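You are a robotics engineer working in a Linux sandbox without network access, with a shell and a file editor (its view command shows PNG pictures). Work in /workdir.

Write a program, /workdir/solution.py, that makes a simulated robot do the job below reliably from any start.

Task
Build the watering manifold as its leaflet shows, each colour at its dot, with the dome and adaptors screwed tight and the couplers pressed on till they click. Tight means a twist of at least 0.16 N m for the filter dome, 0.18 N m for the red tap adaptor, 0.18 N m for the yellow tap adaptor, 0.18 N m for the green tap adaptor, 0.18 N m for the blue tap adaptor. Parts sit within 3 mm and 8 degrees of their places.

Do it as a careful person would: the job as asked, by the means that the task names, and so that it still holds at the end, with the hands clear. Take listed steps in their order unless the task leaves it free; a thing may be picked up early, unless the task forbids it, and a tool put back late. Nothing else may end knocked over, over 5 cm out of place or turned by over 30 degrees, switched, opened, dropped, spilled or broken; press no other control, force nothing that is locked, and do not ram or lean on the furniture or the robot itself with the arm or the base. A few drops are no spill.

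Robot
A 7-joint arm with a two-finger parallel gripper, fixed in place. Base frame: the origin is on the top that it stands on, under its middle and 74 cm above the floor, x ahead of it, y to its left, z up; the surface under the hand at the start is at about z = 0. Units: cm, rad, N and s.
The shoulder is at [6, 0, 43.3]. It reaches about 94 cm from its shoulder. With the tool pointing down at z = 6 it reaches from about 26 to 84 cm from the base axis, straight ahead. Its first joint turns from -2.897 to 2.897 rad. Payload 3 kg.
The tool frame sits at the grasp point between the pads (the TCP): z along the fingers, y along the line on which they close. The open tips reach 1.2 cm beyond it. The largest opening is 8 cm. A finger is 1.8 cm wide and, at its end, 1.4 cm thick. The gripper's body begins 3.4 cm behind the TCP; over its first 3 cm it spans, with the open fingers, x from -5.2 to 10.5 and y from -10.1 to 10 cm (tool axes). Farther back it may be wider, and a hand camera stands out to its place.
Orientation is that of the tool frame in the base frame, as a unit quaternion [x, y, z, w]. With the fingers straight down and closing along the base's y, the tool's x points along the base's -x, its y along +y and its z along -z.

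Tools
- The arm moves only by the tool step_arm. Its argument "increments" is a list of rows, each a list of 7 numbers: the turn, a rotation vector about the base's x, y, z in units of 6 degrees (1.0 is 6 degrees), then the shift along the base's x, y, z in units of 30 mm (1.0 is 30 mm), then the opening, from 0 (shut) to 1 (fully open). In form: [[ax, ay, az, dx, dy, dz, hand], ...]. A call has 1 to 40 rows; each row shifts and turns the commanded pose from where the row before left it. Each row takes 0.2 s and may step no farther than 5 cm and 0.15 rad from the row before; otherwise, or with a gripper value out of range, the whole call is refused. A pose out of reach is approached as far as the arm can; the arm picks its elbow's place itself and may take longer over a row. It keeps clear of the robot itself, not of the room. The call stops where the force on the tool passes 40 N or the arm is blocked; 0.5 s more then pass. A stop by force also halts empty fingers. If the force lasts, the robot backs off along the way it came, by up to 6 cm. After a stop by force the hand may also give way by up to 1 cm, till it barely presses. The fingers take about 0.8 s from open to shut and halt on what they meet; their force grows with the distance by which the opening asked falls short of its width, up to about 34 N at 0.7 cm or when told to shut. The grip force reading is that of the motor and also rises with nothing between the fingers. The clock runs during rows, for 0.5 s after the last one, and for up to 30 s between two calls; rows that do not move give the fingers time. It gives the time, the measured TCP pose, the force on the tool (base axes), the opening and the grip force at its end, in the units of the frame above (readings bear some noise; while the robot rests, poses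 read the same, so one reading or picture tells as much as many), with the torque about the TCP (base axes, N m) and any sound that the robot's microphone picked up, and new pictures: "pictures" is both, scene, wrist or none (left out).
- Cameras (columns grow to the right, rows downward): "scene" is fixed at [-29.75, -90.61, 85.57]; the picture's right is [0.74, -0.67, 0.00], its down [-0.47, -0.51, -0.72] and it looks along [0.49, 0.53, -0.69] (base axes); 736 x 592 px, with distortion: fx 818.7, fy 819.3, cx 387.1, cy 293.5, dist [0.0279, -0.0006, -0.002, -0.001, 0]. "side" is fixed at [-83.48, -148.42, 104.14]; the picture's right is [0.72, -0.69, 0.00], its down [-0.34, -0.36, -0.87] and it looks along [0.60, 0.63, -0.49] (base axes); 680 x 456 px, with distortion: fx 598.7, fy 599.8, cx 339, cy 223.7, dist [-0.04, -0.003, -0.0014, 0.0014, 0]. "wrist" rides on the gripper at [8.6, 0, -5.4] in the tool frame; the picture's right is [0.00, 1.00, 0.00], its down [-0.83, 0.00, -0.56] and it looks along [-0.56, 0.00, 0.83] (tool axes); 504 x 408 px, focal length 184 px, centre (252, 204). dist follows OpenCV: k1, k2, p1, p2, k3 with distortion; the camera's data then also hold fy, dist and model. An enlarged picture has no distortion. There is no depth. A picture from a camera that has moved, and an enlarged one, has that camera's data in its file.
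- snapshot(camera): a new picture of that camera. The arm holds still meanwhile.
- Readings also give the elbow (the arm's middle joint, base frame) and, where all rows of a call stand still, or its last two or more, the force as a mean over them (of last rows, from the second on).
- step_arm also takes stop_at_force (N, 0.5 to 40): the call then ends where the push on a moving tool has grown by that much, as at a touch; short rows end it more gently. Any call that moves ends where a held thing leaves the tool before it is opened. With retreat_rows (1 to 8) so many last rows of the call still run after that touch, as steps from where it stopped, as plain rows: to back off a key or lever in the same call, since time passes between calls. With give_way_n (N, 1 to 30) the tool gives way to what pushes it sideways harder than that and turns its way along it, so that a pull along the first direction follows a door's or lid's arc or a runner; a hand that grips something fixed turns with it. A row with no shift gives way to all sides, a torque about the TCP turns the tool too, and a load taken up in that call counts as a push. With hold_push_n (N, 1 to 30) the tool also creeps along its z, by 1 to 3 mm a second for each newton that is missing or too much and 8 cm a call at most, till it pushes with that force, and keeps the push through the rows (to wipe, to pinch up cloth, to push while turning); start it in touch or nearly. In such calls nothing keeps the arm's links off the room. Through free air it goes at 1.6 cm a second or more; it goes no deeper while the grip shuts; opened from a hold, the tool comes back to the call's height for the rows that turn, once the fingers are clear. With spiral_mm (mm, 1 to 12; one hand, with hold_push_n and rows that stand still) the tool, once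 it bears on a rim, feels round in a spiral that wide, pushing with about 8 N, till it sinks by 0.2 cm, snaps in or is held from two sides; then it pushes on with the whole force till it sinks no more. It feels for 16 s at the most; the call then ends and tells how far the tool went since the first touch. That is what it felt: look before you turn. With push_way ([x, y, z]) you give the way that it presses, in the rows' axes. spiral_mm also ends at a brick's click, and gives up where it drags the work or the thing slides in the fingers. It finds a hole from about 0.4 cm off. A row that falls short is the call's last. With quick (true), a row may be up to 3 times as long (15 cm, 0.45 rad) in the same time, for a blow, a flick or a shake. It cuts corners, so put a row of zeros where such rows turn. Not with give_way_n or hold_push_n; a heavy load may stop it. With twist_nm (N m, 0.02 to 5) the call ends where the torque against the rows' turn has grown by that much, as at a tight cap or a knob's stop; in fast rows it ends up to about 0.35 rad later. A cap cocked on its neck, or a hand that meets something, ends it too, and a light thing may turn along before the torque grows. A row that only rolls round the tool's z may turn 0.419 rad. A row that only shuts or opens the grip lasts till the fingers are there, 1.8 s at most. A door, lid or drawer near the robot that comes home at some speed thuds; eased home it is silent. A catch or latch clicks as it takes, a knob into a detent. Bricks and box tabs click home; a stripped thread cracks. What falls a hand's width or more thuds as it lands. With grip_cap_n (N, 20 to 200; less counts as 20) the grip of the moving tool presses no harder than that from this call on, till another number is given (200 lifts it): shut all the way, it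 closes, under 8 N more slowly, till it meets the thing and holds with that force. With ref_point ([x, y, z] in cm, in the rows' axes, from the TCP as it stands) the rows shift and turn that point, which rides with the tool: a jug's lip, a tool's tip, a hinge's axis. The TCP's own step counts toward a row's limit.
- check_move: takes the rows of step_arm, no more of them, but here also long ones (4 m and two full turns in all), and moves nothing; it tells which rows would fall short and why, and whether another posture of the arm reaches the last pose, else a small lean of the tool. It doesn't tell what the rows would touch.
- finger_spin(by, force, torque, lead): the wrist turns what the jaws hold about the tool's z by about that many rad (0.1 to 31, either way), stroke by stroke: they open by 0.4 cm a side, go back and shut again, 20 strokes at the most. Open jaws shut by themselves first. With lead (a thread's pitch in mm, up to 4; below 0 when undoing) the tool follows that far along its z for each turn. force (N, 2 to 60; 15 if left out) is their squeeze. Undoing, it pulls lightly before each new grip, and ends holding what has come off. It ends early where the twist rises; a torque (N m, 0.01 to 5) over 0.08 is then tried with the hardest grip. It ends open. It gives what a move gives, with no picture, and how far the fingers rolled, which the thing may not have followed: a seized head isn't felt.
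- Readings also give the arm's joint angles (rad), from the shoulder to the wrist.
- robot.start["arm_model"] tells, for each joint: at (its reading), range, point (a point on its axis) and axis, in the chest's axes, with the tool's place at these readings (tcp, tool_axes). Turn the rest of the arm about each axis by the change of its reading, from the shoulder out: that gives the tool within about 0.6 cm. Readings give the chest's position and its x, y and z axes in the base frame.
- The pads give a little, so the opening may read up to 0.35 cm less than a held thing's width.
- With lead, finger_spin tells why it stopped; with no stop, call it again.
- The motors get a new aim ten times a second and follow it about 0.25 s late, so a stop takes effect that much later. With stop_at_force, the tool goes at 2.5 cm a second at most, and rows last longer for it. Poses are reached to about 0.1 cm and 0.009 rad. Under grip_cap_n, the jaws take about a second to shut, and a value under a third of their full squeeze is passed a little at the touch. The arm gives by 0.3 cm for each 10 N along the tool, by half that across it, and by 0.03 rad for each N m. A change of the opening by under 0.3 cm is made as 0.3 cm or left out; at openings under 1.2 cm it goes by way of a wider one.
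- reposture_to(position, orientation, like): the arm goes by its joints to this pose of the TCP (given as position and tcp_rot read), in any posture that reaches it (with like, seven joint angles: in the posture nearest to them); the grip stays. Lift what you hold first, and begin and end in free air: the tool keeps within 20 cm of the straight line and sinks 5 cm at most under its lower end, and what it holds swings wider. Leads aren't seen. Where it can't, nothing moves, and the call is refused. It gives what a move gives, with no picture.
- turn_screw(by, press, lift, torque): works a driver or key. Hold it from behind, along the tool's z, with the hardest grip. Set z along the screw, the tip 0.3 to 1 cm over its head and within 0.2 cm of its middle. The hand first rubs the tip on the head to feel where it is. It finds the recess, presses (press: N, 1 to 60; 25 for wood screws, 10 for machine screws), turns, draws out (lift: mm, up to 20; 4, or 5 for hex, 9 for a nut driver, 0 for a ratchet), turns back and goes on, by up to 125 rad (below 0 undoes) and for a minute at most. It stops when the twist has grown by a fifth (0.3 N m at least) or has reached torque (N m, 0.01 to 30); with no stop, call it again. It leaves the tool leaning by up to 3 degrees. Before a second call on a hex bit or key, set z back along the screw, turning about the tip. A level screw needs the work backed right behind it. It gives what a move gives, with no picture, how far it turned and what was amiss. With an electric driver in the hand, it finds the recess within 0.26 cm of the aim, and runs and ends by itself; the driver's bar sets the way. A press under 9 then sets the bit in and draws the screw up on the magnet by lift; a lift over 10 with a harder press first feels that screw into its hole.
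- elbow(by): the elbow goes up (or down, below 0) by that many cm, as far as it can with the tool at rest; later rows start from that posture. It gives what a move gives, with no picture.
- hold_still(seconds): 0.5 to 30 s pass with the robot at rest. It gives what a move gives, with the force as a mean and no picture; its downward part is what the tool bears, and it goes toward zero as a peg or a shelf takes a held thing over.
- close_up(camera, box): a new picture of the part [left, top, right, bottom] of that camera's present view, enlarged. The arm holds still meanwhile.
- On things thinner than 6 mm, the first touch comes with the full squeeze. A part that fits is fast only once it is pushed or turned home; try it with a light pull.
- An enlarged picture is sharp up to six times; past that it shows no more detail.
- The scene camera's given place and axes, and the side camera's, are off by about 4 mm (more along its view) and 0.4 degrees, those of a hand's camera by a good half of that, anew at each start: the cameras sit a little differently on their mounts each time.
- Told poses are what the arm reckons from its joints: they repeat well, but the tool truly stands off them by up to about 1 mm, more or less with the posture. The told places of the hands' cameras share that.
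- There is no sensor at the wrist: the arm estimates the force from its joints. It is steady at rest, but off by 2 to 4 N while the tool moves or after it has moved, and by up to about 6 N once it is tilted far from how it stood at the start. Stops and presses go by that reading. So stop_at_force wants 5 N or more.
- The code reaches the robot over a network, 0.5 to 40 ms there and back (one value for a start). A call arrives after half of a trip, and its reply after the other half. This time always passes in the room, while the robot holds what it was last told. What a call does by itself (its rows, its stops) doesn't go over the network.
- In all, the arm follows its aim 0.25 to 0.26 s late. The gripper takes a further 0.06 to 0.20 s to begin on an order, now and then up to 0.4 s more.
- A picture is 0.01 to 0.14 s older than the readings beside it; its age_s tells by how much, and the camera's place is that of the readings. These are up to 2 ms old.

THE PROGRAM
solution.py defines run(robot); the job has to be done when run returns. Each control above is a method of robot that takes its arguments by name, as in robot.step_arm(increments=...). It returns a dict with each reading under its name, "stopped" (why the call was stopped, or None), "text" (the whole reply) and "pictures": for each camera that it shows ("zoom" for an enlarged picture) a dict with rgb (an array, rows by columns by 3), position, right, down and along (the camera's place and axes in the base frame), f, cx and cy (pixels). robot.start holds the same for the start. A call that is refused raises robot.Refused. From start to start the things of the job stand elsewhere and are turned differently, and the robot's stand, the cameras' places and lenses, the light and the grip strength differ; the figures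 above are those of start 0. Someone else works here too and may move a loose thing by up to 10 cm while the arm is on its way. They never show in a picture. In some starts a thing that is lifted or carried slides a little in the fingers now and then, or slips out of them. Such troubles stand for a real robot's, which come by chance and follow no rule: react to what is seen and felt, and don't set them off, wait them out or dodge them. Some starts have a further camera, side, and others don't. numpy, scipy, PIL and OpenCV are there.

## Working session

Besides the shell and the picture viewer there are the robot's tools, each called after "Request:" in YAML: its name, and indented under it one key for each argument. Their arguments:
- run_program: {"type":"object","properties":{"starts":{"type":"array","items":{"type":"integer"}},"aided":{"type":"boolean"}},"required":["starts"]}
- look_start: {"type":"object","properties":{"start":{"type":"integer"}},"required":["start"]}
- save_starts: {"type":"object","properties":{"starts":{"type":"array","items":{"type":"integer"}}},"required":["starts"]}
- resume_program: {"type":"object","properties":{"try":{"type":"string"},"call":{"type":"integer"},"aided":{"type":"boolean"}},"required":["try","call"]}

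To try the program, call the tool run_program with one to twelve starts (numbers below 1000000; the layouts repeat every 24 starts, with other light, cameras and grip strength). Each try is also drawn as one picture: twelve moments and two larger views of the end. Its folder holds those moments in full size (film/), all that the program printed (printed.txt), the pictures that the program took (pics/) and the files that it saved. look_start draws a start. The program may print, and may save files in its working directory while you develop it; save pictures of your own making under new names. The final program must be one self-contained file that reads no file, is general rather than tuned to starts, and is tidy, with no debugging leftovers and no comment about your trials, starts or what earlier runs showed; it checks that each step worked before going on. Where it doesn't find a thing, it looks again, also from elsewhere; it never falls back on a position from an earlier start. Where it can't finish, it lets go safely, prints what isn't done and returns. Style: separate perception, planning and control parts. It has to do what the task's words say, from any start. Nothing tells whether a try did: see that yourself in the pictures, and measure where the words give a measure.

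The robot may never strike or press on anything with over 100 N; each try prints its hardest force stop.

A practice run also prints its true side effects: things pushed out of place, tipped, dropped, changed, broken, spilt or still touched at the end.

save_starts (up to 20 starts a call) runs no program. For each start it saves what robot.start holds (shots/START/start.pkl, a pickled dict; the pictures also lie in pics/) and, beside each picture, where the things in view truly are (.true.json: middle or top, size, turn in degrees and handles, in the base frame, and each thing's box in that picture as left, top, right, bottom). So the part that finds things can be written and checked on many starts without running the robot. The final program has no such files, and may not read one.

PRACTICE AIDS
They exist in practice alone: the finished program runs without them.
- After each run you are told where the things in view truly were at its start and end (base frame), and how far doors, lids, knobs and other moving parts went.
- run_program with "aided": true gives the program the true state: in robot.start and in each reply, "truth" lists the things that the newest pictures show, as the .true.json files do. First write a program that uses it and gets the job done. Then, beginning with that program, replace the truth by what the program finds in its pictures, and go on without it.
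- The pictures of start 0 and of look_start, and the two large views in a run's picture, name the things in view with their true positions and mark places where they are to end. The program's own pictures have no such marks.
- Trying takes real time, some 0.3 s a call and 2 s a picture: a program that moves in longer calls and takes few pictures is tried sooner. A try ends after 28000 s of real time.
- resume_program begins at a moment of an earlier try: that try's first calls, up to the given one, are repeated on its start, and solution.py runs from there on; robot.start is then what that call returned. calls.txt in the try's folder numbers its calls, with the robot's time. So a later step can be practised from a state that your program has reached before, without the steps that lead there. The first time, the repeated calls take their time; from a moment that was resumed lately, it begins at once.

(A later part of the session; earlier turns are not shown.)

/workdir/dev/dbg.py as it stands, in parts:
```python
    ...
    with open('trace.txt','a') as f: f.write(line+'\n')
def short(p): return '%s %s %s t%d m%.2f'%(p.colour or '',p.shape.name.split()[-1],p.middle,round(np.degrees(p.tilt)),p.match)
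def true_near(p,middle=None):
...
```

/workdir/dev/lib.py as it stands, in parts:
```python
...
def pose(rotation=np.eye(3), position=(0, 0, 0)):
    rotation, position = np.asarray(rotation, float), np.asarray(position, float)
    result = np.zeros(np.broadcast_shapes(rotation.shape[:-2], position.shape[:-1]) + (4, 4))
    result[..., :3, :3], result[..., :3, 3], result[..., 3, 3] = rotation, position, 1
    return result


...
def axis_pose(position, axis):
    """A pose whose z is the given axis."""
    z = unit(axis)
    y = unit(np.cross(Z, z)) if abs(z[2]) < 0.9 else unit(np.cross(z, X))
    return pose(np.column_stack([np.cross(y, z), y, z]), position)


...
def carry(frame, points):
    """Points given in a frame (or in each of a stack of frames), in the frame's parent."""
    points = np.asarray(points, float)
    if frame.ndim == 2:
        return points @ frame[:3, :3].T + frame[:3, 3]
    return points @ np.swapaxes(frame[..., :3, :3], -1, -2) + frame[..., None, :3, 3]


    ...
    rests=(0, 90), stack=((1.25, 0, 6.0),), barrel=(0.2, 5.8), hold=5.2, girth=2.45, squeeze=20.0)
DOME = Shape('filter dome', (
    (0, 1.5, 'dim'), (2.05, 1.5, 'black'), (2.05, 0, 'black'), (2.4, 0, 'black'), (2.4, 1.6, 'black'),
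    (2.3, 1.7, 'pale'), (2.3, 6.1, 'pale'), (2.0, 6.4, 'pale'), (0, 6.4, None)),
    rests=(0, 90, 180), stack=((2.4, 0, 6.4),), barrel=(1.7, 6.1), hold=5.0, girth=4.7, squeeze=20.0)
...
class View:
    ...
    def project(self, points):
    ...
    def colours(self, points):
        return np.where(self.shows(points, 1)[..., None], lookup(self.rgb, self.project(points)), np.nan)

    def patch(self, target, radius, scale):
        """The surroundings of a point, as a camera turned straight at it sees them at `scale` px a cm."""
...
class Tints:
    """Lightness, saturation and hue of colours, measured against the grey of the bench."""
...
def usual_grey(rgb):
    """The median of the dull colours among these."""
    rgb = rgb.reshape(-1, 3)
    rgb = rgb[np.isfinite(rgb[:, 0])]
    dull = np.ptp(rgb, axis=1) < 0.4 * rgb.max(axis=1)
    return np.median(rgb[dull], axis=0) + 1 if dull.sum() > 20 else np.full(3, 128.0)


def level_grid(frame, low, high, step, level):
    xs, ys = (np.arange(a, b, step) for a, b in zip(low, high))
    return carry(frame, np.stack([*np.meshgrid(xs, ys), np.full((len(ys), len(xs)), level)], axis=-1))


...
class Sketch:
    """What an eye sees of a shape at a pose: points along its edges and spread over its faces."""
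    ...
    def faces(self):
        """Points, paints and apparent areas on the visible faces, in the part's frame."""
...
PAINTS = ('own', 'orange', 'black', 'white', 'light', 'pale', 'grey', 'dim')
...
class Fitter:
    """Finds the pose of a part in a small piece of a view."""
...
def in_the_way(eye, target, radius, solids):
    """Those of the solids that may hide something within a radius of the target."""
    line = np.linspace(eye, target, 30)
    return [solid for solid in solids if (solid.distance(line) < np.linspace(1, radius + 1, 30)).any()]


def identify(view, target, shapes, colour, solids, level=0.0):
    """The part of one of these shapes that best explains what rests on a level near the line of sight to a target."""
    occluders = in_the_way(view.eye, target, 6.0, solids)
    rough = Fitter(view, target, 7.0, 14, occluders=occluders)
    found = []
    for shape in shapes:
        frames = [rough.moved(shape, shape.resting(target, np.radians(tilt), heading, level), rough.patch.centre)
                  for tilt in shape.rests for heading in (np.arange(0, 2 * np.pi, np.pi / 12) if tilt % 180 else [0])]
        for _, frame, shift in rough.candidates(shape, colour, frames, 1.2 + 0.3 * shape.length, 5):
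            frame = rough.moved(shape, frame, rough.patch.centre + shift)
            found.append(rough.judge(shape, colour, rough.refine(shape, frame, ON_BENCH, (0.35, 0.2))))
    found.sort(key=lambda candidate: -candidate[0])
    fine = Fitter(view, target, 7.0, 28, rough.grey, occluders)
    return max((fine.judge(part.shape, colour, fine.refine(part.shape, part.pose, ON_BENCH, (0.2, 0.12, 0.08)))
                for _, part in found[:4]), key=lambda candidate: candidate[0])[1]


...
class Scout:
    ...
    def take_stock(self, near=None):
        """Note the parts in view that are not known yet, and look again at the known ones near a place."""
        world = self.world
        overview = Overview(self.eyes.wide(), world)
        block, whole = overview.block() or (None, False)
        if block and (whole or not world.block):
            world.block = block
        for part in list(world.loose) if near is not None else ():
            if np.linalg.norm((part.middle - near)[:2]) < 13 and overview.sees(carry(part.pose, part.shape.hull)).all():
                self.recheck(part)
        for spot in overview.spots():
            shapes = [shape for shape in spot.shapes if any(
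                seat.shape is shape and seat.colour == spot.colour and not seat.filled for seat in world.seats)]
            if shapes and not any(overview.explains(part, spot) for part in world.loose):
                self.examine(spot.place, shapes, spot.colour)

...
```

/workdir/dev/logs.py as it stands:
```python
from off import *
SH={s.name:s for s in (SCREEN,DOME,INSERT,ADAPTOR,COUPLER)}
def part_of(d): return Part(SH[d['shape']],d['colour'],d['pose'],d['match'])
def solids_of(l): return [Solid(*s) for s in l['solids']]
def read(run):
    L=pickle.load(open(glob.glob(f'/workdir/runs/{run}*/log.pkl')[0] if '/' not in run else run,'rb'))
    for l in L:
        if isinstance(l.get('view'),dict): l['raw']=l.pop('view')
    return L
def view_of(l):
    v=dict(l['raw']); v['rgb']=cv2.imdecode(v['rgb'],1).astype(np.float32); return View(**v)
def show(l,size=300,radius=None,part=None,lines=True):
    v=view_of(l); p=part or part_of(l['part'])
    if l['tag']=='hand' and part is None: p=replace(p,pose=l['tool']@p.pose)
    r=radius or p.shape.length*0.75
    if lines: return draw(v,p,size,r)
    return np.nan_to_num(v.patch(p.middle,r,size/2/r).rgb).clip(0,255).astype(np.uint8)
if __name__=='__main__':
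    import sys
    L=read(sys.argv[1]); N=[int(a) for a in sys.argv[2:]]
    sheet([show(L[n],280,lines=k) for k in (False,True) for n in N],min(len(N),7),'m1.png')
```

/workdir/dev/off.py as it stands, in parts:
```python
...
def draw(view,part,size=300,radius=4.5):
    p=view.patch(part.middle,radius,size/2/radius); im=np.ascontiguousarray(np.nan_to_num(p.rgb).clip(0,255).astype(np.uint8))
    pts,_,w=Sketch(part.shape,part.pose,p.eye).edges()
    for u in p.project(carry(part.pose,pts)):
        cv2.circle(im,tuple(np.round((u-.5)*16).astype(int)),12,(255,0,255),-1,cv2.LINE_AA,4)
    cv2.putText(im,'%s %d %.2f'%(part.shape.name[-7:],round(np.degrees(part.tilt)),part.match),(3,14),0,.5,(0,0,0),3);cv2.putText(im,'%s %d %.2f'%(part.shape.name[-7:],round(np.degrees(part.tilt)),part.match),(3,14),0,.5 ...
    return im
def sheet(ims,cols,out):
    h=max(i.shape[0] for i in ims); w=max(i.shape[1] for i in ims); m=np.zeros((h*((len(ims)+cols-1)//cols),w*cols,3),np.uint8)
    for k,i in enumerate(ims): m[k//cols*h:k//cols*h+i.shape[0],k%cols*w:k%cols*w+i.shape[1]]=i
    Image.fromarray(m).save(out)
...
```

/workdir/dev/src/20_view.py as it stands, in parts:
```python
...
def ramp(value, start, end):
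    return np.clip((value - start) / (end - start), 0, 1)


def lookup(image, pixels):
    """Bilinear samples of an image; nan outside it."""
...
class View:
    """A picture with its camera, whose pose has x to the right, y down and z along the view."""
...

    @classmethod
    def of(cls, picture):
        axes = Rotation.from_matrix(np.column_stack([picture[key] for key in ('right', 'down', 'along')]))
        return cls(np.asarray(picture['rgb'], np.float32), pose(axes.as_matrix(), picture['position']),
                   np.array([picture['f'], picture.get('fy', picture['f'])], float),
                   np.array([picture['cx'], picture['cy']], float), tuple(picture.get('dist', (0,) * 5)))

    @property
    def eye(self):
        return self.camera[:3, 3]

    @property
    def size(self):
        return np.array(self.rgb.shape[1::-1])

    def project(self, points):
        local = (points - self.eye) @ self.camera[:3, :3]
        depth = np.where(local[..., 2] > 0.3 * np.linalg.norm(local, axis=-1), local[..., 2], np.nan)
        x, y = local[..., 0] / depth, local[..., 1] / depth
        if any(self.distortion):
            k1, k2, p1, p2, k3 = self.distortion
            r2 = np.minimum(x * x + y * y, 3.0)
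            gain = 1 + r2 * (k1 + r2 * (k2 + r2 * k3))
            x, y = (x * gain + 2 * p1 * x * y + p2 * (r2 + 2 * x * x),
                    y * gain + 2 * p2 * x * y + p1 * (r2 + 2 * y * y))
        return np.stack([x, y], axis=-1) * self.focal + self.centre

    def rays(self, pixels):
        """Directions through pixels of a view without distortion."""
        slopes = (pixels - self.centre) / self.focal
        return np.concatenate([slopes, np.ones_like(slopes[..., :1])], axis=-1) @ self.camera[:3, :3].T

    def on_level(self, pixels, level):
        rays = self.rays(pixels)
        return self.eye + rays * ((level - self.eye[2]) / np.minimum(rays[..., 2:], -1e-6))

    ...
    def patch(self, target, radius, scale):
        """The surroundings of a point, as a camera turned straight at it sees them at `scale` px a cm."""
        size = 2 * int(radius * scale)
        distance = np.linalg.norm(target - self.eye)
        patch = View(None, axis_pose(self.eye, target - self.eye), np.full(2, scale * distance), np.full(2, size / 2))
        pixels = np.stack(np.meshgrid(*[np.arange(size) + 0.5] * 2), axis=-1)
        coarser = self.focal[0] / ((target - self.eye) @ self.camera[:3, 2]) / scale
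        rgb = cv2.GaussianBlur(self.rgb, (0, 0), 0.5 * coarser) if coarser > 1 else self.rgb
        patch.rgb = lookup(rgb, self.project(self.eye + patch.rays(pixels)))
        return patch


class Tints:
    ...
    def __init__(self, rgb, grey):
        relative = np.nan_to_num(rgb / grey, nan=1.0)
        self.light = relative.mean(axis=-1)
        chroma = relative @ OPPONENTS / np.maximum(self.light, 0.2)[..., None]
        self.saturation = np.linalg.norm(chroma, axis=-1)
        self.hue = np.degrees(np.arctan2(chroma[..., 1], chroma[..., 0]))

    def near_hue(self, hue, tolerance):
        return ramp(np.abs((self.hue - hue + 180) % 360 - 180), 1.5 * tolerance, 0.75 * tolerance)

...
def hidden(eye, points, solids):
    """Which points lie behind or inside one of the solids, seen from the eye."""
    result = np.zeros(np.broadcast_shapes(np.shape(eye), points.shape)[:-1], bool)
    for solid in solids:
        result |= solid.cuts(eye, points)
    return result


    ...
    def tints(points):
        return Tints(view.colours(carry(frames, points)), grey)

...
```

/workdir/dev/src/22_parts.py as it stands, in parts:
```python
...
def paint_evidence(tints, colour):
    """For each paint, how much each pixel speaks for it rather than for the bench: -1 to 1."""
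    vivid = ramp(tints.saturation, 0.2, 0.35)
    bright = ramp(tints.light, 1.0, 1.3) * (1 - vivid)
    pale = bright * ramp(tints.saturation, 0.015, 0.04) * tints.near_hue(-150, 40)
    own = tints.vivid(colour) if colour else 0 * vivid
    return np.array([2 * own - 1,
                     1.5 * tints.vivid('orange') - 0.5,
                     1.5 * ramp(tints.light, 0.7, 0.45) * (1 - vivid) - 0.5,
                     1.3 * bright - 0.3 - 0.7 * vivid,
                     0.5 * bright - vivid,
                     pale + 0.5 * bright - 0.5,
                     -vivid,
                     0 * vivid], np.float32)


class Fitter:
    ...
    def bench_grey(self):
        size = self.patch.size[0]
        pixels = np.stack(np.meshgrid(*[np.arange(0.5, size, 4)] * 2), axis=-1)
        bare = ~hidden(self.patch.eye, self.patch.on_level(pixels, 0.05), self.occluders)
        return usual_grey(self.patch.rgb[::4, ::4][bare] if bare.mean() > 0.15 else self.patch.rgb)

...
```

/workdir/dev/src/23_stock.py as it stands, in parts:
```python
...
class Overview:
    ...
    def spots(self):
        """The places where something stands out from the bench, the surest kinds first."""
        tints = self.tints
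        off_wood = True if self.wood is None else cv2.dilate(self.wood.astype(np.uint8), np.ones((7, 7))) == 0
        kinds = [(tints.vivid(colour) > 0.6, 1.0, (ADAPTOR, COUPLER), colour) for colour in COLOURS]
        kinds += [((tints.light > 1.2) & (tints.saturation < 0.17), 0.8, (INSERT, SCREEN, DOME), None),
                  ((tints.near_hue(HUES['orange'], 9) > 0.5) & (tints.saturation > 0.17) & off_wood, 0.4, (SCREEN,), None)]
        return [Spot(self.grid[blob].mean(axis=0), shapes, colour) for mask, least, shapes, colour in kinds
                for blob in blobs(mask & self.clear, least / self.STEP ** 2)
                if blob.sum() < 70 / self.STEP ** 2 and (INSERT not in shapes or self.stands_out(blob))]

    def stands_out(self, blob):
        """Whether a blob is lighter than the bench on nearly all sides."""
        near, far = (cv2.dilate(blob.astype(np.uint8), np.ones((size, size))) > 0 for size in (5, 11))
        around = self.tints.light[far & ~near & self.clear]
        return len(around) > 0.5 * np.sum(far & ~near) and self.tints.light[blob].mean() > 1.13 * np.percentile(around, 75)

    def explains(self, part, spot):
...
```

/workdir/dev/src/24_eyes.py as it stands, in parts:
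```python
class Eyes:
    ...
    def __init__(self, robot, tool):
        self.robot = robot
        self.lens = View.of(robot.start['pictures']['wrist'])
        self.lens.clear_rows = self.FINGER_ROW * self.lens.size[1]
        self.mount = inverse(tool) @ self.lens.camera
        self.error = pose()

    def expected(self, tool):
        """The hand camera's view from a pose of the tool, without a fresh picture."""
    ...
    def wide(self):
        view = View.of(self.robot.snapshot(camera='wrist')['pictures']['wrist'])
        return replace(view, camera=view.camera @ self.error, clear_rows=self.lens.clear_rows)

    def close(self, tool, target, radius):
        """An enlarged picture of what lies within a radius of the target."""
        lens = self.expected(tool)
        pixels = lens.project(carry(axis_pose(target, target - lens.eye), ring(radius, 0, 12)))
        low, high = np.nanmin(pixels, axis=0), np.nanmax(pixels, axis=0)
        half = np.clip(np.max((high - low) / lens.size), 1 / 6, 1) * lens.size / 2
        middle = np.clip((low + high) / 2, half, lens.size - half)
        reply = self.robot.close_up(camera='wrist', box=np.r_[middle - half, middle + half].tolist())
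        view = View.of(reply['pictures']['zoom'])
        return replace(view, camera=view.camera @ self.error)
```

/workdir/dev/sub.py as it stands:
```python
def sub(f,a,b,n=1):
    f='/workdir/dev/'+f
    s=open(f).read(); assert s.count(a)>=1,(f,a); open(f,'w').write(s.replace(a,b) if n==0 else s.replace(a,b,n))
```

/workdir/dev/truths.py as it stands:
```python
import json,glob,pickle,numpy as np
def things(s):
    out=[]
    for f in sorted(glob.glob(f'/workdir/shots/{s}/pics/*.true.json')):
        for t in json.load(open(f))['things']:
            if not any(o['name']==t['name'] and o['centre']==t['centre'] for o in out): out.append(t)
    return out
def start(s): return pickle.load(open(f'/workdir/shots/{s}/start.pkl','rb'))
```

View /workdir/dev/m1.png

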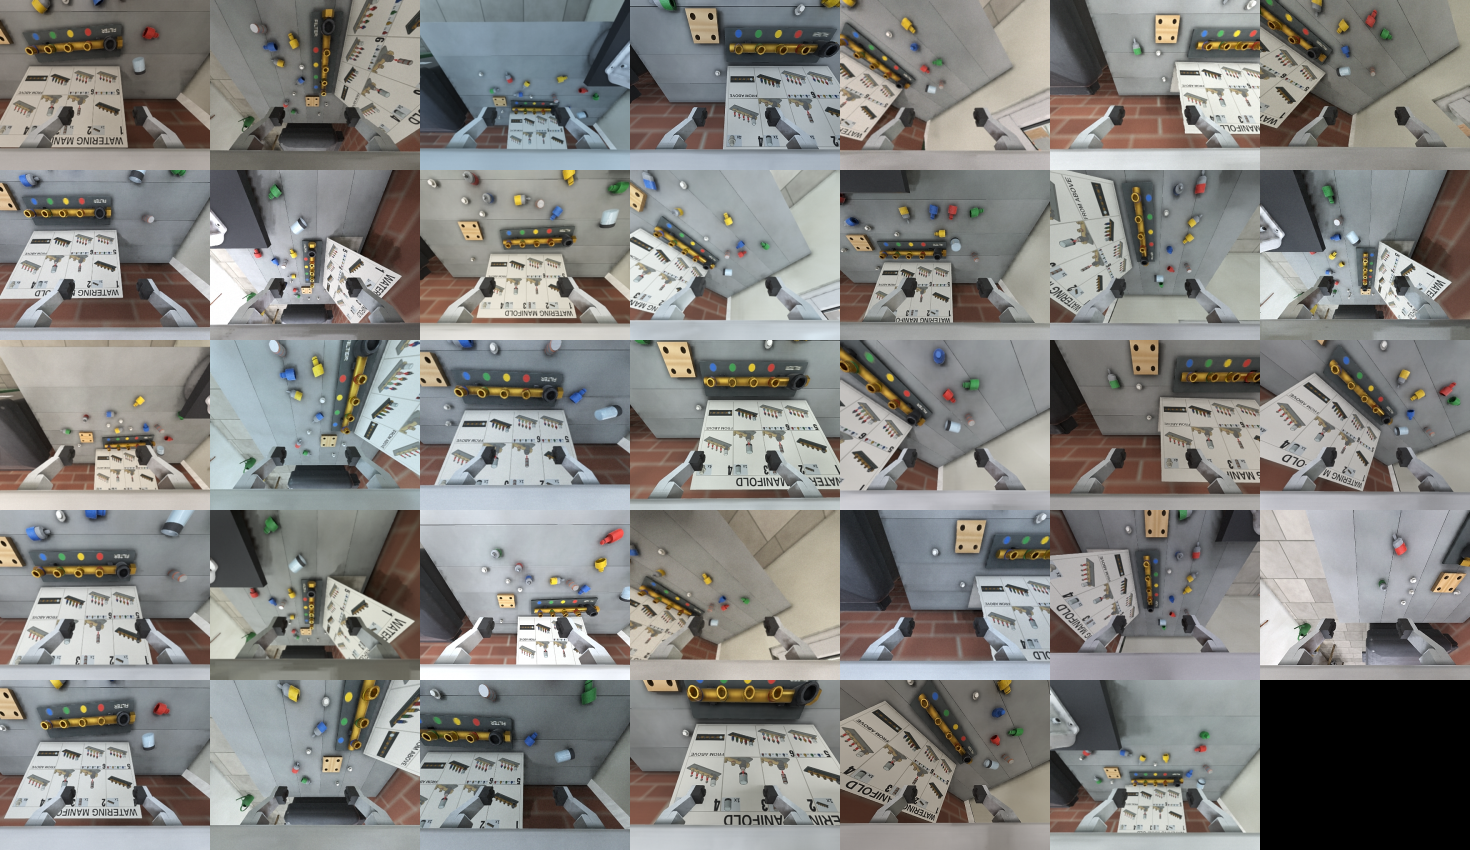

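```bash
cd /workdir/dev && cat > t15.py <<'E'
from logs import *
ims=[]
for run in ['020']+['021_start%d'%k for k in range(1,7)]:
    L=read(run)[:120]
    g=[usual_grey(view_of(l).rgb[:250]).mean().round() for l in L if l['tag']=='overview'][:12]
    print(run,'wide greys',g)
    for n,l in enumerate(L):
        if l['tag']!='identify' or 'filter dome' not in l['shapes']: continue
        p=part_of(l['part']); T=[t for t in l['truth'] if 'dome' in t['name']]
        if p.shape is not DOME or not T or np.linalg.norm(p.middle-T[0]['centre'])>0.5: continue
        v=view_of(l); F=Fitter(v,p.middle,7,14,occluders=in_the_way(v.eye,p.middle,6,solids_of(l)))
        pts,paints,areas=Sketch(DOME,p.pose,v.eye,F.occluders).faces(); k=paints==PAINTS.index('pale')
        t=Tints(F.patch.colours(carry(p.pose,pts[k])),F.grey)
        print('  ',n,'grey',F.grey.round(),'t%d m%.2f'%(np.degrees(p.tilt),p.match),'light',np.percentile(t.light,[10,30,50,70,90]),'sat',np.percentile(t.saturation,[25,75]),'hue',np.percentile(t.hue,[25,75]).round())
        if len(ims)<28 and sum(1 for i in ims if i[0]==run)<4: ims.append((run,show(l,200,lines=False)))
sheet([i[1] for i in ims],7,'m1.png')
E
python3 t15.py
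```

```text
020 wide greys [np.float32(98.0), np.float32(99.0), np.float32(120.0), np.float32(123.0), np.float32(104.0), np.float32(107.0), np.float32(127.0), np.float32(132.0), np.float32(142.0)]
   9 grey [133. 127. 119.] t90 m0.78 light [1.18 1.27 1.39 1.56 1.65] sat [0.08 0.1 ] hue [-152. -150.]
   32 grey [112. 106.  99.] t90 m0.82 light [1.33 1.42 1.61 1.74 1.8 ] sat [0.09 0.11] hue [-151. -149.]
   33 grey [119. 113. 107.] t0 m0.62 light [1.1  1.16 1.42 1.54 1.55] sat [0.08 0.09] hue [-152. -151.]
021_start1 wide greys [np.float32(112.0), np.float32(106.0), np.float32(143.0), np.float32(124.0), np.float32(118.0)]
   7 grey [142. 142. 137.] t90 m0.68 light [1.13 1.18 1.21 1.3  1.58] sat [0.08 0.11] hue [-154. -151.]
   22 grey [121. 122. 118.] t90 m0.52 light [1.3  1.41 1.5  1.59 1.67] sat [0.06 0.09] hue [-153. -151.]
   23 grey [126. 125. 120.] t90 m0.75 light [1.26 1.37 1.56 1.74 1.83] sat [0.08 0.1 ] hue [-152. -150.]
   24 grey [131. 131. 125.] t0 m0.66 light [1.13 1.2  1.46 1.61 1.62] sat [0.09 0.1 ] hue [-150. -149.]
021_start2 wide greys [np.float32(110.0), np.float32(110.0), np.float32(126.0), np.float32(125.0), np.float32(119.0)]
   9 grey [112. 129. 141.] t90 m0.74 light [1.19 1.29 1.33 1.37 1.6 ] sat [0.05 0.1 ] hue [-158. -155.]
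   28 grey [ 94. 110. 121.] t90 m0.75 light [1.4  1.53 1.72 1.89 1.98] sat [0.03 0.06] hue [-159. -156.]
   29 grey [105. 123. 134.] t0 m0.62 light [1.14 1.19 1.48 1.62 1.62] sat [0.04 0.07] hue [-161. -154.]
021_start3 wide greys [np.float32(112.0), np.float32(136.0), np.float32(117.0), np.float32(124.0), np.float32(121.0)]
   7 grey [145. 157. 166.] t90 m0.51 light [1.13 1.19 1.27 1.36 1.4 ] sat [0.04 0.06] hue [-156. -153.]
   25 grey [122. 133. 141.] t90 m0.59 light [1.24 1.34 1.43 1.55 1.6 ] sat [0.03 0.05] hue [-156. -152.]
   26 grey [140. 151. 160.] t90 m0.65 light [1.11 1.16 1.28 1.39 1.44] sat [0.04 0.06] hue [-159. -156.]
   27 grey [115. 125. 133.] t0 m0.47 light [1.12 1.16 1.47 1.61 1.62] sat [0.01 0.07] hue [-155.  104.]
021_start4 wide greys [np.float32(139.0), np.float32(147.0), np.float32(161.0), np.float32(150.0), np.float32(147.0), np.float32(161.0)]
   7 grey [177. 173. 168.] t90 m0.51 light [1.12 1.2  1.26 1.37 1.42] sat [0.04 0.06] hue [-154. -148.]
   22 grey [180. 176. 172.] t90 m0.57 light [1.13 1.2  1.32 1.41 1.44] sat [0.03 0.06] hue [-158. -154.]
   23 grey [176. 172. 167.] t0 m0.52 light [1.1  1.15 1.34 1.48 1.48] sat [0.03 0.07] hue [-151. -142.]
   27 grey [167. 164. 159.] t90 m0.50 light [1.15 1.21 1.3  1.45 1.5 ] sat [0.03 0.06] hue [-157.  -18.]
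   28 grey [164. 161. 156.] t90 m0.58 light [1.17 1.26 1.4  1.52 1.55] sat [0.03 0.06] hue [-155. -142.]
   29 grey [182. 179. 174.] t0 m0.50 light [1.09 1.13 1.33 1.42 1.42] sat [0.03 0.07] hue [-153. -146.]
021_start5 wide greys [np.float32(158.0), np.float32(190.0), np.float32(157.0), np.float32(149.0), np.float32(153.0), np.float32(161.0), np.float32(181.0), np.float32(172.0), np.float32(192.0), np.float32(183.0), np.float32(198.0), np.float32(176.0)]
   7 grey [188. 191. 188.] t90 m0.37 light [1.11 1.15 1.18 1.28 1.34] sat [0.03 0.05] hue [-161. -150.]
   13 grey [181. 184. 182.] t90 m0.35 light [1.   1.12 1.2  1.34 1.37] sat [0.   0.06] hue [-159.    0.]
   34 grey [193. 197. 194.] t90 m0.24 light [1.   1.18 1.26 1.3  1.31] sat [0.01 0.03] hue [-150.  -51.]
   37 grey [179. 182. 179.] t90 m0.46 light [1.19 1.24 1.32 1.37 1.39] sat [0.03 0.06] hue [-160. -148.]
   38 grey [176. 178. 176.] t90 m0.53 light [1.16 1.25 1.28 1.32 1.43] sat [0.05 0.09] hue [-155. -153.]
   39 grey [193. 198. 196.] t90 m0.29 light [1.13 1.18 1.26 1.29 1.3 ] sat [0.02 0.04] hue [-154.  -22.]
   42 grey [207. 214. 212.] t90 m0.18 light [1.05 1.12 1.18 1.2  1.21] sat [0.02 0.04] hue [-155.  -15.]
   45 grey [181. 186. 185.] t90 m0.47 light [1.07 1.13 1.16 1.2  1.33] sat [0.04 0.06] hue [-154. -151.]
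   46 grey [192. 197. 196.] t90 m0.30 light [1.12 1.18 1.27 1.3  1.31] sat [0.02 0.04] hue [-155.  -21.]
   49 grey [218. 224. 223.] t90 m0.11 light [1.05 1.11 1.14 1.15 1.15] sat [0.02 0.03] hue [-157.  -16.]
   52 grey [203. 209. 207.] t90 m0.21 light [1.07 1.14 1.16 1.19 1.23] sat [0.02 0.06] hue [-155. -147.]
   55 grey [189. 195. 193.] t90 m0.42 light [1.06 1.11 1.17 1.26 1.29] sat [0.03 0.05] hue [-159. -152.]
   60 grey [204. 211. 209.] t90 m0.20 light [1.08 1.13 1.16 1.18 1.22] sat [0.02 0.05] hue [-154. -146.]
   65 grey [198. 204. 202.] t90 m0.30 light [1.06 1.11 1.17 1.24 1.26] sat [0.02 0.05] hue [-159. -148.]
   68 grey [189. 195. 194.] t90 m0.43 light [1.08 1.13 1.18 1.26 1.29] sat [0.02 0.05] hue [-158. -151.]
   69 grey [185. 191. 189.] t90 m0.34 light [1.13 1.19 1.29 1.33 1.34] sat [0.01 0.05] hue [-155.  -88.]
   72 grey [205. 212. 210.] t90 m0.19 light [1.05 1.12 1.18 1.21 1.22] sat [0.02 0.04] hue [-155.  -14.]
   75 grey [200. 206. 204.] t90 m0.25 light [1.07 1.14 1.16 1.19 1.25] sat [0.03 0.06] hue [-154. -149.]
   78 grey [211. 218. 216.] t90 m0.18 light [1.06 1.11 1.15 1.18 1.18] sat [0.02 0.04] hue [-156.  -14.]
   83 grey [194. 201. 199.] t90 m0.27 light [1.08 1.13 1.16 1.2  1.27] sat [0.03 0.05] hue [-153. -150.]
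   88 grey [204. 210. 209.] t90 m0.25 light [1.06 1.11 1.17 1.21 1.22] sat [0.02 0.05] hue [-154.  -38.]
   90 grey [200. 206. 205.] t90 m0.27 light [1.08 1.13 1.18 1.23 1.25] sat [0.02 0.05] hue [-156. -138.]
   92 grey [197. 204. 203.] t90 m0.25 light [1.   1.05 1.12 1.23 1.25] sat [0.   0.03] hue [-158.  -11.]
   102 grey [228. 236. 234.] t90 m0.05 light [1.03 1.06 1.08 1.09 1.09] sat [0.01 0.02] hue [-162.  -10.]
   106 grey [210. 217. 215.] t90 m0.16 light [1.04 1.13 1.14 1.15 1.19] sat [0.02 0.06] hue [-173. -149.]
   109 grey [215. 222. 220.] t90 m0.11 light [1.04 1.09 1.1  1.12 1.16] sat [0.02 0.06] hue [-160. -148.]
   112 grey [205. 212. 210.] t90 m0.17 light [1.04 1.08 1.1  1.13 1.21] sat [0.03 0.08] hue [-156. -153.]
021_start6 wide greys [np.float32(116.0), np.float32(121.0), np.float32(115.0), np.float32(106.0), np.float32(112.0), np.float32(124.0)]
   4 grey [129. 129. 122.] t90 m0.68 light [1.14 1.23 1.34 1.54 1.63] sat [0.07 0.1 ] hue [-151. -147.]
   26 grey [143. 144. 137.] t90 m0.71 light [1.08 1.16 1.31 1.44 1.51] sat [0.07 0.09] hue [-153. -150.]
   27 grey [129. 128. 121.] t0 m0.65 light [1.1  1.17 1.55 1.61 1.72] sat [0.08 0.09] hue [-150. -147.]
```

View /workdir/dev/m1.png

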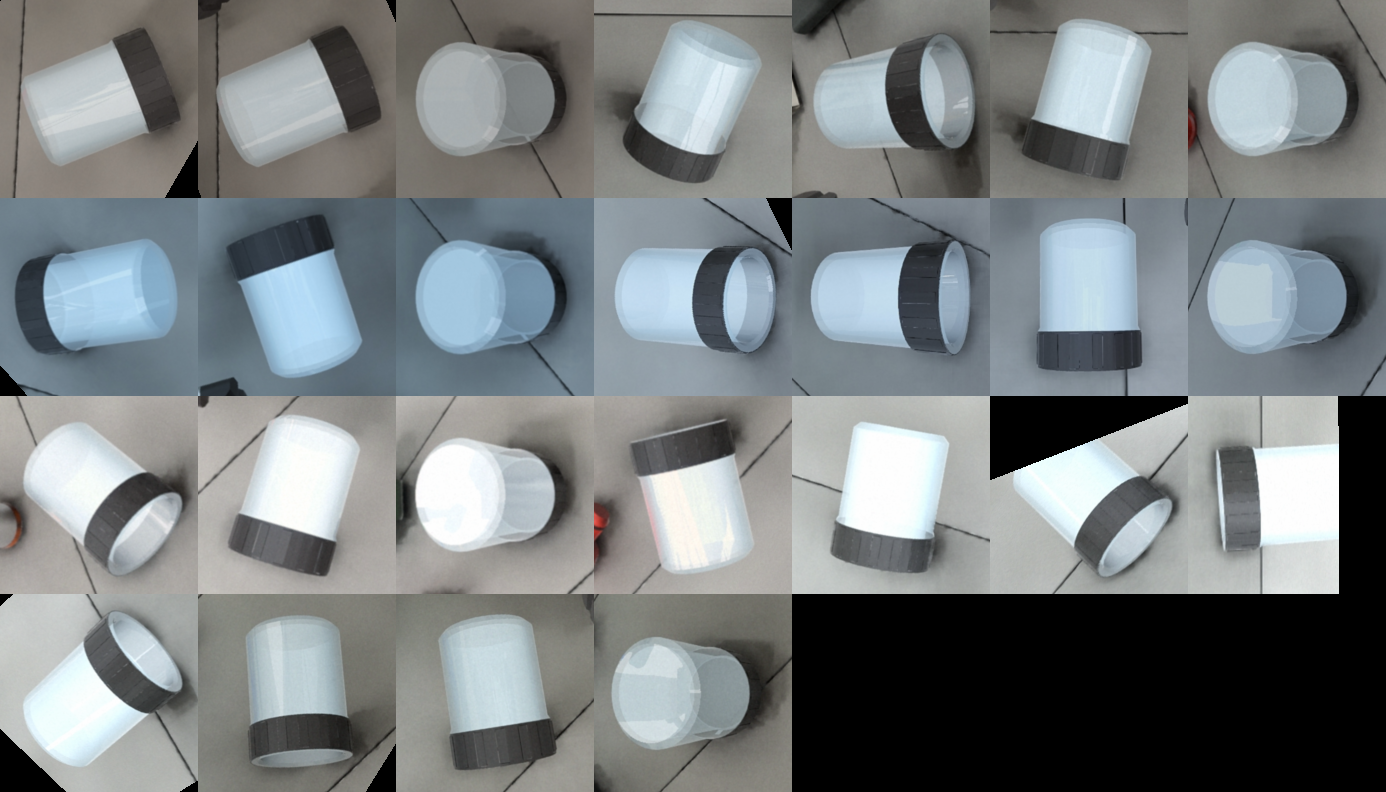

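```bash
cd /workdir/dev && cat > t16.py <<'E'
from logs import *
from truths import start
ims=[]
for run in ['021_start5','021_start4','021_start1']:
    L=[l for l in read(run) if l['tag']=='overview'][:28]
    R=[]
    for l in L:
        v=view_of(l); y=v.rgb.mean(axis=2)
        R.append((y.mean(),((y/255)**2.2).mean()**(1/2.2)*255,np.exp(np.log(y+1).mean()),np.median(y),y[100:300,126:378].mean(),usual_grey(v.rgb[:250]).mean(),y[380:,200:300].mean()))
        if run[-1]=='5': ims.append(cv2.resize(v.rgb.astype(np.uint8),(210,170),interpolation=cv2.INTER_AREA))
    R=np.array(R); print(run,'mean',R.mean(0).round(),'sd',R.std(0).round(1))
sheet(ims,7,'m1.png')
for s in (5,33,37,10,24,25,49,4,1):
    y=start(s)['pictures']['wrist']['rgb'].mean(axis=2); print(s,y.mean().round(),(((y/255)**2.2).mean()**(1/2.2)*255).round())
E
python3 t16.py
```

```text
021_start5 mean [168. 176. 160. 177. 161. 177. 185.] sd [13.5 12.1 15.4 12.  11.4 12.6 29.4]
021_start4 mean [141. 151. 131. 149. 139. 151. 141.] sd [ 5.4  5.1  5.9  7.3  7.   7.7 49. ]
021_start1 mean [118. 126. 110. 120. 104. 121. 124.] sd [ 9.9  7.6 12.1 14.3 10.4 12.7 46.4]
5 147.0 160.0
33 168.0 179.0
37 163.0 171.0
10 171.0 176.0
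24 149.0 157.0
25 153.0 161.0
49 148.0 156.0
4 150.0 156.0
1 113.0 122.0
```

View /workdir/dev/m1.png

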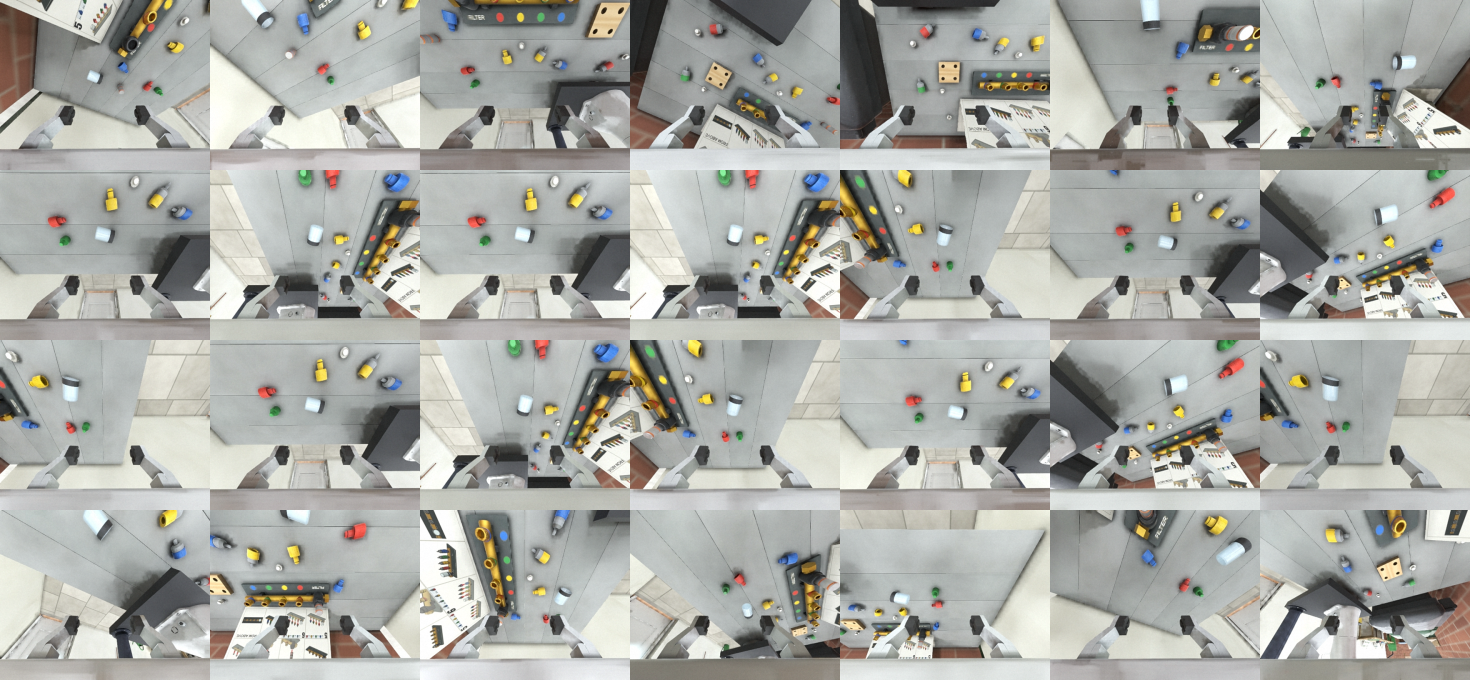

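```bash
cd /workdir/dev && cat > t17.py <<'E'
from logs import *
for run in ['021_start5','021_start4','021_start1','020']:
    L=read(run)[:70]; w=None; R=[]
    for n,l in enumerate(L):
        if l['tag']=='overview': w=view_of(l)
        elif l['tag']=='identify' and w is not None and np.allclose(w.eye,l['raw']['camera'][:3,3],atol=0.05):
            z=view_of(l); P=level_grid(pose(position=l['target']*(1,1,0)),(-6,-6),(6,6),0.5,0)
            a,b=w.colours(P),z.colours(P); ok=np.isfinite(a+b).all(axis=-1)
            px=w.project(l['target']); r=np.linalg.norm(px-w.centre)
            if ok.sum()>50: R.append((r,np.median(a[ok]),np.median(b[ok]),np.median(b[ok]/(a[ok]+1e-3)),z.rgb.mean(),w.rgb.mean()))
    R=np.array(sorted(R)); print(run); print(R[::max(1,len(R)//12)])
E
python3 t17.py
```

```text
021_start5
[[ 33.73 148.41 184.35   1.23 189.22 158.15]
 [ 37.48 169.71 190.03   1.12 186.25 170.38]
 [ 41.72 163.32 207.02   1.28 208.76 158.15]
 [ 48.49 163.11 207.83   1.26 207.51 161.34]
 [ 48.67 183.5  203.75   1.1  203.77 179.9 ]
 [ 72.83 152.86 194.47   1.28 189.66 143.75]
 [ 90.04 161.12 175.7    1.09 181.63 163.4 ]
 [103.85 137.26 178.22   1.27 175.39 143.75]
 [113.29 191.94 200.16   1.04 201.13 163.27]
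 [121.58  97.05 128.84   1.28 162.48 143.4 ]
 [139.15 125.1  137.49   1.16  99.1  143.4 ]
 [158.74 150.86 193.47   1.28 184.7  143.48]
 [175.97 148.56 192.09   1.29 199.34 153.39]
 [200.23 102.91 141.75   1.32 122.25 158.15]
 [221.49 100.48 107.38   1.28 137.03 143.48]
 [224.21 113.46 155.68   1.37 152.04 143.48]
 [245.84 164.71 216.55   1.32 197.81 158.15]
 [295.53 191.07 204.53   1.07 195.14 195.97]]
021_start4
[[ 26.53 137.33 169.55   1.22 171.49 132.72]
 [ 40.28 138.1  169.93   1.22 163.85 132.72]
 [ 42.6  147.75 156.99   1.07 161.81 132.72]
 [ 47.8  160.08 188.62   1.17 184.36 140.08]
 [ 50.16 138.45 194.76   1.4  192.89 132.72]
 [ 65.98 117.91 147.1    1.23 138.33 149.1 ]
 [ 66.69 153.19 166.49   1.09 162.96 146.14]
 [ 71.52 153.41 180.56   1.17 180.37 140.08]
 [ 83.09 137.66 168.56   1.2  155.55 149.1 ]
 [ 89.46 144.72 165.81   1.15 158.71 132.72]
 [ 96.54 151.01 184.72   1.21 168.07 149.1 ]
 [114.93 139.   170.63   1.22 150.53 132.72]
 [138.58 153.61 178.38   1.16 166.8  132.72]
 [187.06 156.14 171.08   1.09 152.37 149.1 ]
 [193.92 150.98 172.2    1.17 157.9  141.3 ]]
021_start1
[[ 18.69  95.28 131.54   1.31 117.51 109.83]
 [ 34.1   91.75 111.67   1.24  97.54 109.83]
 [ 43.55 113.91 139.66   1.2  135.14 109.83]
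 [ 52.56 120.61 155.25   1.29 151.57 126.49]
 [ 93.95 129.21 150.37   1.15 133.21 109.83]
 [ 96.32 117.19 144.26   1.21 130.73 109.83]
 [ 99.24 118.21 154.74   1.31 154.96 126.49]
 [102.57 111.47 140.18   1.24 144.96 105.27]
 [106.68 128.75 161.6    1.25 139.16 131.75]
 [120.74 126.93 156.76   1.21 141.92 109.83]
 [149.92 118.87 165.3    1.39 156.31 126.49]
 [170.14 123.98 146.39   1.17 136.05 109.83]
 [182.64 117.8  152.08   1.29 149.67 126.49]
 [200.88 142.98 149.01   1.04 148.14 131.75]]
020
[[ 17.9   93.96 115.23   1.22 115.11  97.2 ]
 [ 46.39 120.54 133.03   1.1  129.47 115.06]
 [ 54.53  98.59 126.34   1.27  97.61  97.2 ]
 [ 79.3  114.31 146.99   1.28 140.55  97.2 ]
 [109.77 111.   141.     1.24 133.09  97.2 ]
 [118.66  84.28  88.28   1.22  77.32 115.06]
 [146.5  118.29 154.06   1.3  145.26 102.01]
 [158.55 122.12 147.44   1.21 147.67  97.2 ]
 [171.87 118.33 158.72   1.34 147.52  97.2 ]
 [188.37 122.52 150.66   1.23 151.34 119.31]
 [194.97 121.93 159.     1.28 155.03 119.31]
 [233.91 107.61 131.53   1.21 112.7   97.2 ]]
```

```bash
cd /workdir/dev && cat > p1.py <<'E'
from sub import sub
# --- exposure
sub('src/20_view.py','''        self.light = relative.mean(axis=-1)
''','''        self.light = relative.mean(axis=-1)
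        headroom = 255 / np.max(grey, axis=-1) - 1
        self.whiteness = (self.light - 1) / np.clip(0.7 * headroom, 0.06, 0.3)
''')
sub('src/22_parts.py','''    bright = ramp(tints.light, 1.0, 1.3) * (1 - vivid)
    pale = bright * ramp(tints.saturation, 0.015, 0.04) * tints.near_hue(-150, 40)
''','''    bright = ramp(tints.whiteness, 0, 1) * (1 - vivid)
    bluish = ramp(tints.saturation, 0.015, 0.04) * tints.near_hue(-150, 40)
''')
sub('src/22_parts.py','''                     pale + 0.5 * bright - 0.5,''','''                     ramp(tints.whiteness, 0, 0.7) * (1 - vivid) * (1 + 0.5 * bluish) - 0.5,''')
sub('src/23_stock.py','''((tints.light > 1.2) & ''','''((tints.whiteness > 0.66) & ''')
sub('src/23_stock.py','''        around = self.tints.light[far & ~near & self.clear]
        return len(around) > 0.5 * np.sum(far & ~near) and self.tints.light[blob].mean() > 1.13 * np.percentile(around, 75)
''','''        inside, around = self.tints.whiteness[blob], self.tints.whiteness[far & ~near & self.clear]
        return len(around) > 0.5 * np.sum(far & ~near) and inside.mean() > np.percentile(around, 75) + 0.45
''')
sub('src/24_eyes.py','''        self.error = pose()
''','''        self.error = pose()
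        self.latest = self.lens
''')
sub('src/24_eyes.py','''        return replace(view, camera=view.camera @ self.error, clear_rows=self.lens.clear_rows)
''','''        self.latest = replace(view, camera=view.camera @ self.error, clear_rows=self.lens.clear_rows)
        return self.latest
''')
sub('src/24_eyes.py','''        return replace(view, camera=view.camera @ self.error)
''','''        view.camera = view.camera @ self.error
        return view.exposed_like(self.latest if np.allclose(self.latest.camera, view.camera, atol=0.01) else self.wide())
''')
sub('src/20_view.py','''    def on_level(self''','''    @property
    def pixels(self):
        return np.stack(np.meshgrid(*[np.arange(count) + 0.5 for count in self.size]), axis=-1)

    def exposed_like(self, wide):
        """This enlarged view at the exposure of a wide one from the same place, which fills in its clipped lights."""
        other = np.nan_to_num(lookup(wide.rgb, wide.project(self.eye + self.rays(self.pixels))))
        sound = (self.rgb < 235) & (other > 20)
        gain = np.median(self.rgb[sound] / other[sound]) if sound.any() else 1.0
        return replace(self, rgb=np.maximum(self.rgb / gain, ramp(self.rgb, 235, 250) * other).astype(np.float32))

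    def on_level(self''')
sub('src/20_view.py','''        patch = View(None, axis_pose(self.eye, target - self.eye), np.full(2, scale * distance), np.full(2, size / 2))
        pixels = np.stack(np.meshgrid(*[np.arange(size) + 0.5] * 2), axis=-1)
''','''        patch = View(np.empty((size, size, 3)), axis_pose(self.eye, target - self.eye), np.full(2, scale * distance),
                     np.full(2, size / 2))
''')
sub('src/20_view.py','patch.rays(pixels)','patch.rays(patch.pixels)')
sub('src/22_parts.py','''        size = self.patch.size[0]
        pixels = np.stack(np.meshgrid(*[np.arange(0.5, size, 4)] * 2), axis=-1)
        bare = ~hidden(self.patch.eye, self.patch.on_level(pixels, 0.05), self.occluders)
''','''        bare = ~hidden(self.patch.eye, self.patch.on_level(self.patch.pixels[::4, ::4], 0.05), self.occluders)
''')
E
python3 p1.py; ./lib.sh
cat > t18.py <<'E'
from ev import *
from multiprocessing import Pool
jobs=[]
for run in ['021_start5','021_start4','021_start3','021_start2','021_start1','021_start6','020']:
    w=None
    for n,l in enumerate(read(run)[:150]):
        if l['tag']=='overview': w=view_of(l)
        elif l['tag']=='identify' and l['colour'] is None:
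            if w is not None and np.allclose(w.eye,l['raw']['camera'][:3,3],atol=0.05):
                v=view_of(l).exposed_like(w); l['raw']['rgb']=cv2.imencode('.png',v.rgb.clip(0,255).astype(np.uint8))[1]
            jobs.append((run,n,l))
with Pool(2) as P: R=P.map(one,jobs,4)
for k in sorted({r[1] for r in R if r[0]=='good'}):
    m=np.array([r[2] for r in R if r[0]=='good' and r[1]==k]); print(k,len(m),np.percentile(m,[0,5,25,50,100]))
for r in R:
    if r[0]=='wrong' or r[0]=='false' and r[2]>0.25 or r[0]=='good' and r[2]<0.45: print(r[0],r[3])
print('false',sum(r[0]=='false' for r in R),'mean time %.2f'%np.mean([r[4] for r in R]))
E
python3 t18.py
```

```text
dome 50 [0.41 0.52 0.58 0.62 0.81]
insert 46 [0.45 0.57 0.62 0.67 0.82]
screen 15 [0.48 0.54 0.6  0.65 0.72]
false 021_start5 #8 nothing there: None filter dome t90 m0.26 d32
good 021_start5 #13 filter dome tilt 90: got filter dome t90 m0.41 err 0.15 d37
false 021_start5 #26 nothing there: None filter dome t90 m0.47 d46
wrong 021_start5 #97 filter dome tilt 90: got flow insert t0 m0.27 err 2.60 d29
false 021_start5 #119 nothing there: None flow insert t0 m0.40 d28
false 021_start5 #132 nothing there: None filter dome t90 m0.50 d52
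false 021_start2 #17 nothing there: None filter dome t90 m0.27 d44
false 24 mean time 6.65
```

```bash
cd /workdir/dev && ps aux --sort=-%cpu | head -5; cat > t19.py <<'E'
from ev import *
L=read('021_start5')[:150]; ims=[]; w=None
for n,l in enumerate(L):
    if l['tag']=='overview': w=view_of(l)
    if n in (26,132,119,97,8,13,102):
        v=view_of(l).exposed_like(w); t0=time.time(); p=identify(v,l['target'],[SH[s] for s in l['shapes']],l['colour'],solids_of(l),l['level']); print(n,time.time()-t0,l['shapes'],p.middle,[t['centre'] for t in l['truth'] if 'dome' in t['name']])
        ims.append(draw(v,p,340,7))
sheet(ims,4,'m1.png')
E
python3 t19.py
```

```text
USER       PID %CPU %MEM    VSZ   RSS TTY      STAT START   TIME COMMAND
root      3075  0.3  0.0      0     0 ?        I    02:50   0:19 [kdamond.0]
root         1  0.2  0.3  65992 13424 ?        S<Ll 00:38   0:39 /process_api --firecracker-init --addr 0.0.0.0:2024 --max-ws-buffer-size 32768 --block-local-connections --log-vsock-port 5002 --control-vsock-port 5001 --listen-vsock-port 2024 --tcp-readiness-only --auth-required
root      3974  0.0  0.0      0     0 ?        I    03:07   0:01 [kworker/1:2-mm_percpu_wq]
8 4.142963171005249 ['flow insert', 'filter screen', 'filter dome'] [51.22 53.75  2.4 ] [[43.9, 69.4, 2.4]]
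13 5.176842212677002 ['flow insert', 'filter screen', 'filter dome'] [43.76 69.34  2.4 ] [[43.9, 69.4, 2.4]]
26 3.4585800170898438 ['flow insert', 'filter screen', 'filter dome'] [ 12.73 -20.93   2.4 ] [[43.9, 69.4, 2.4]]
97 3.234023094177246 ['flow insert', 'filter dome'] [14.71 46.69  1.25] [[13.2, 44.9, 2.4]]
102 3.4581902027130127 ['flow insert', 'filter dome'] [13.02 44.92  2.4 ] [[13.2, 44.9, 2.4]]
119 2.6453957557678223 ['flow insert', 'filter dome'] [48.47 28.89  1.25] [[13.2, 44.9, 2.4]]
132 2.7691893577575684 ['flow insert', 'filter dome'] [ 14.79 -20.96   2.4 ] [[13.2, 44.9, 2.4]]
```

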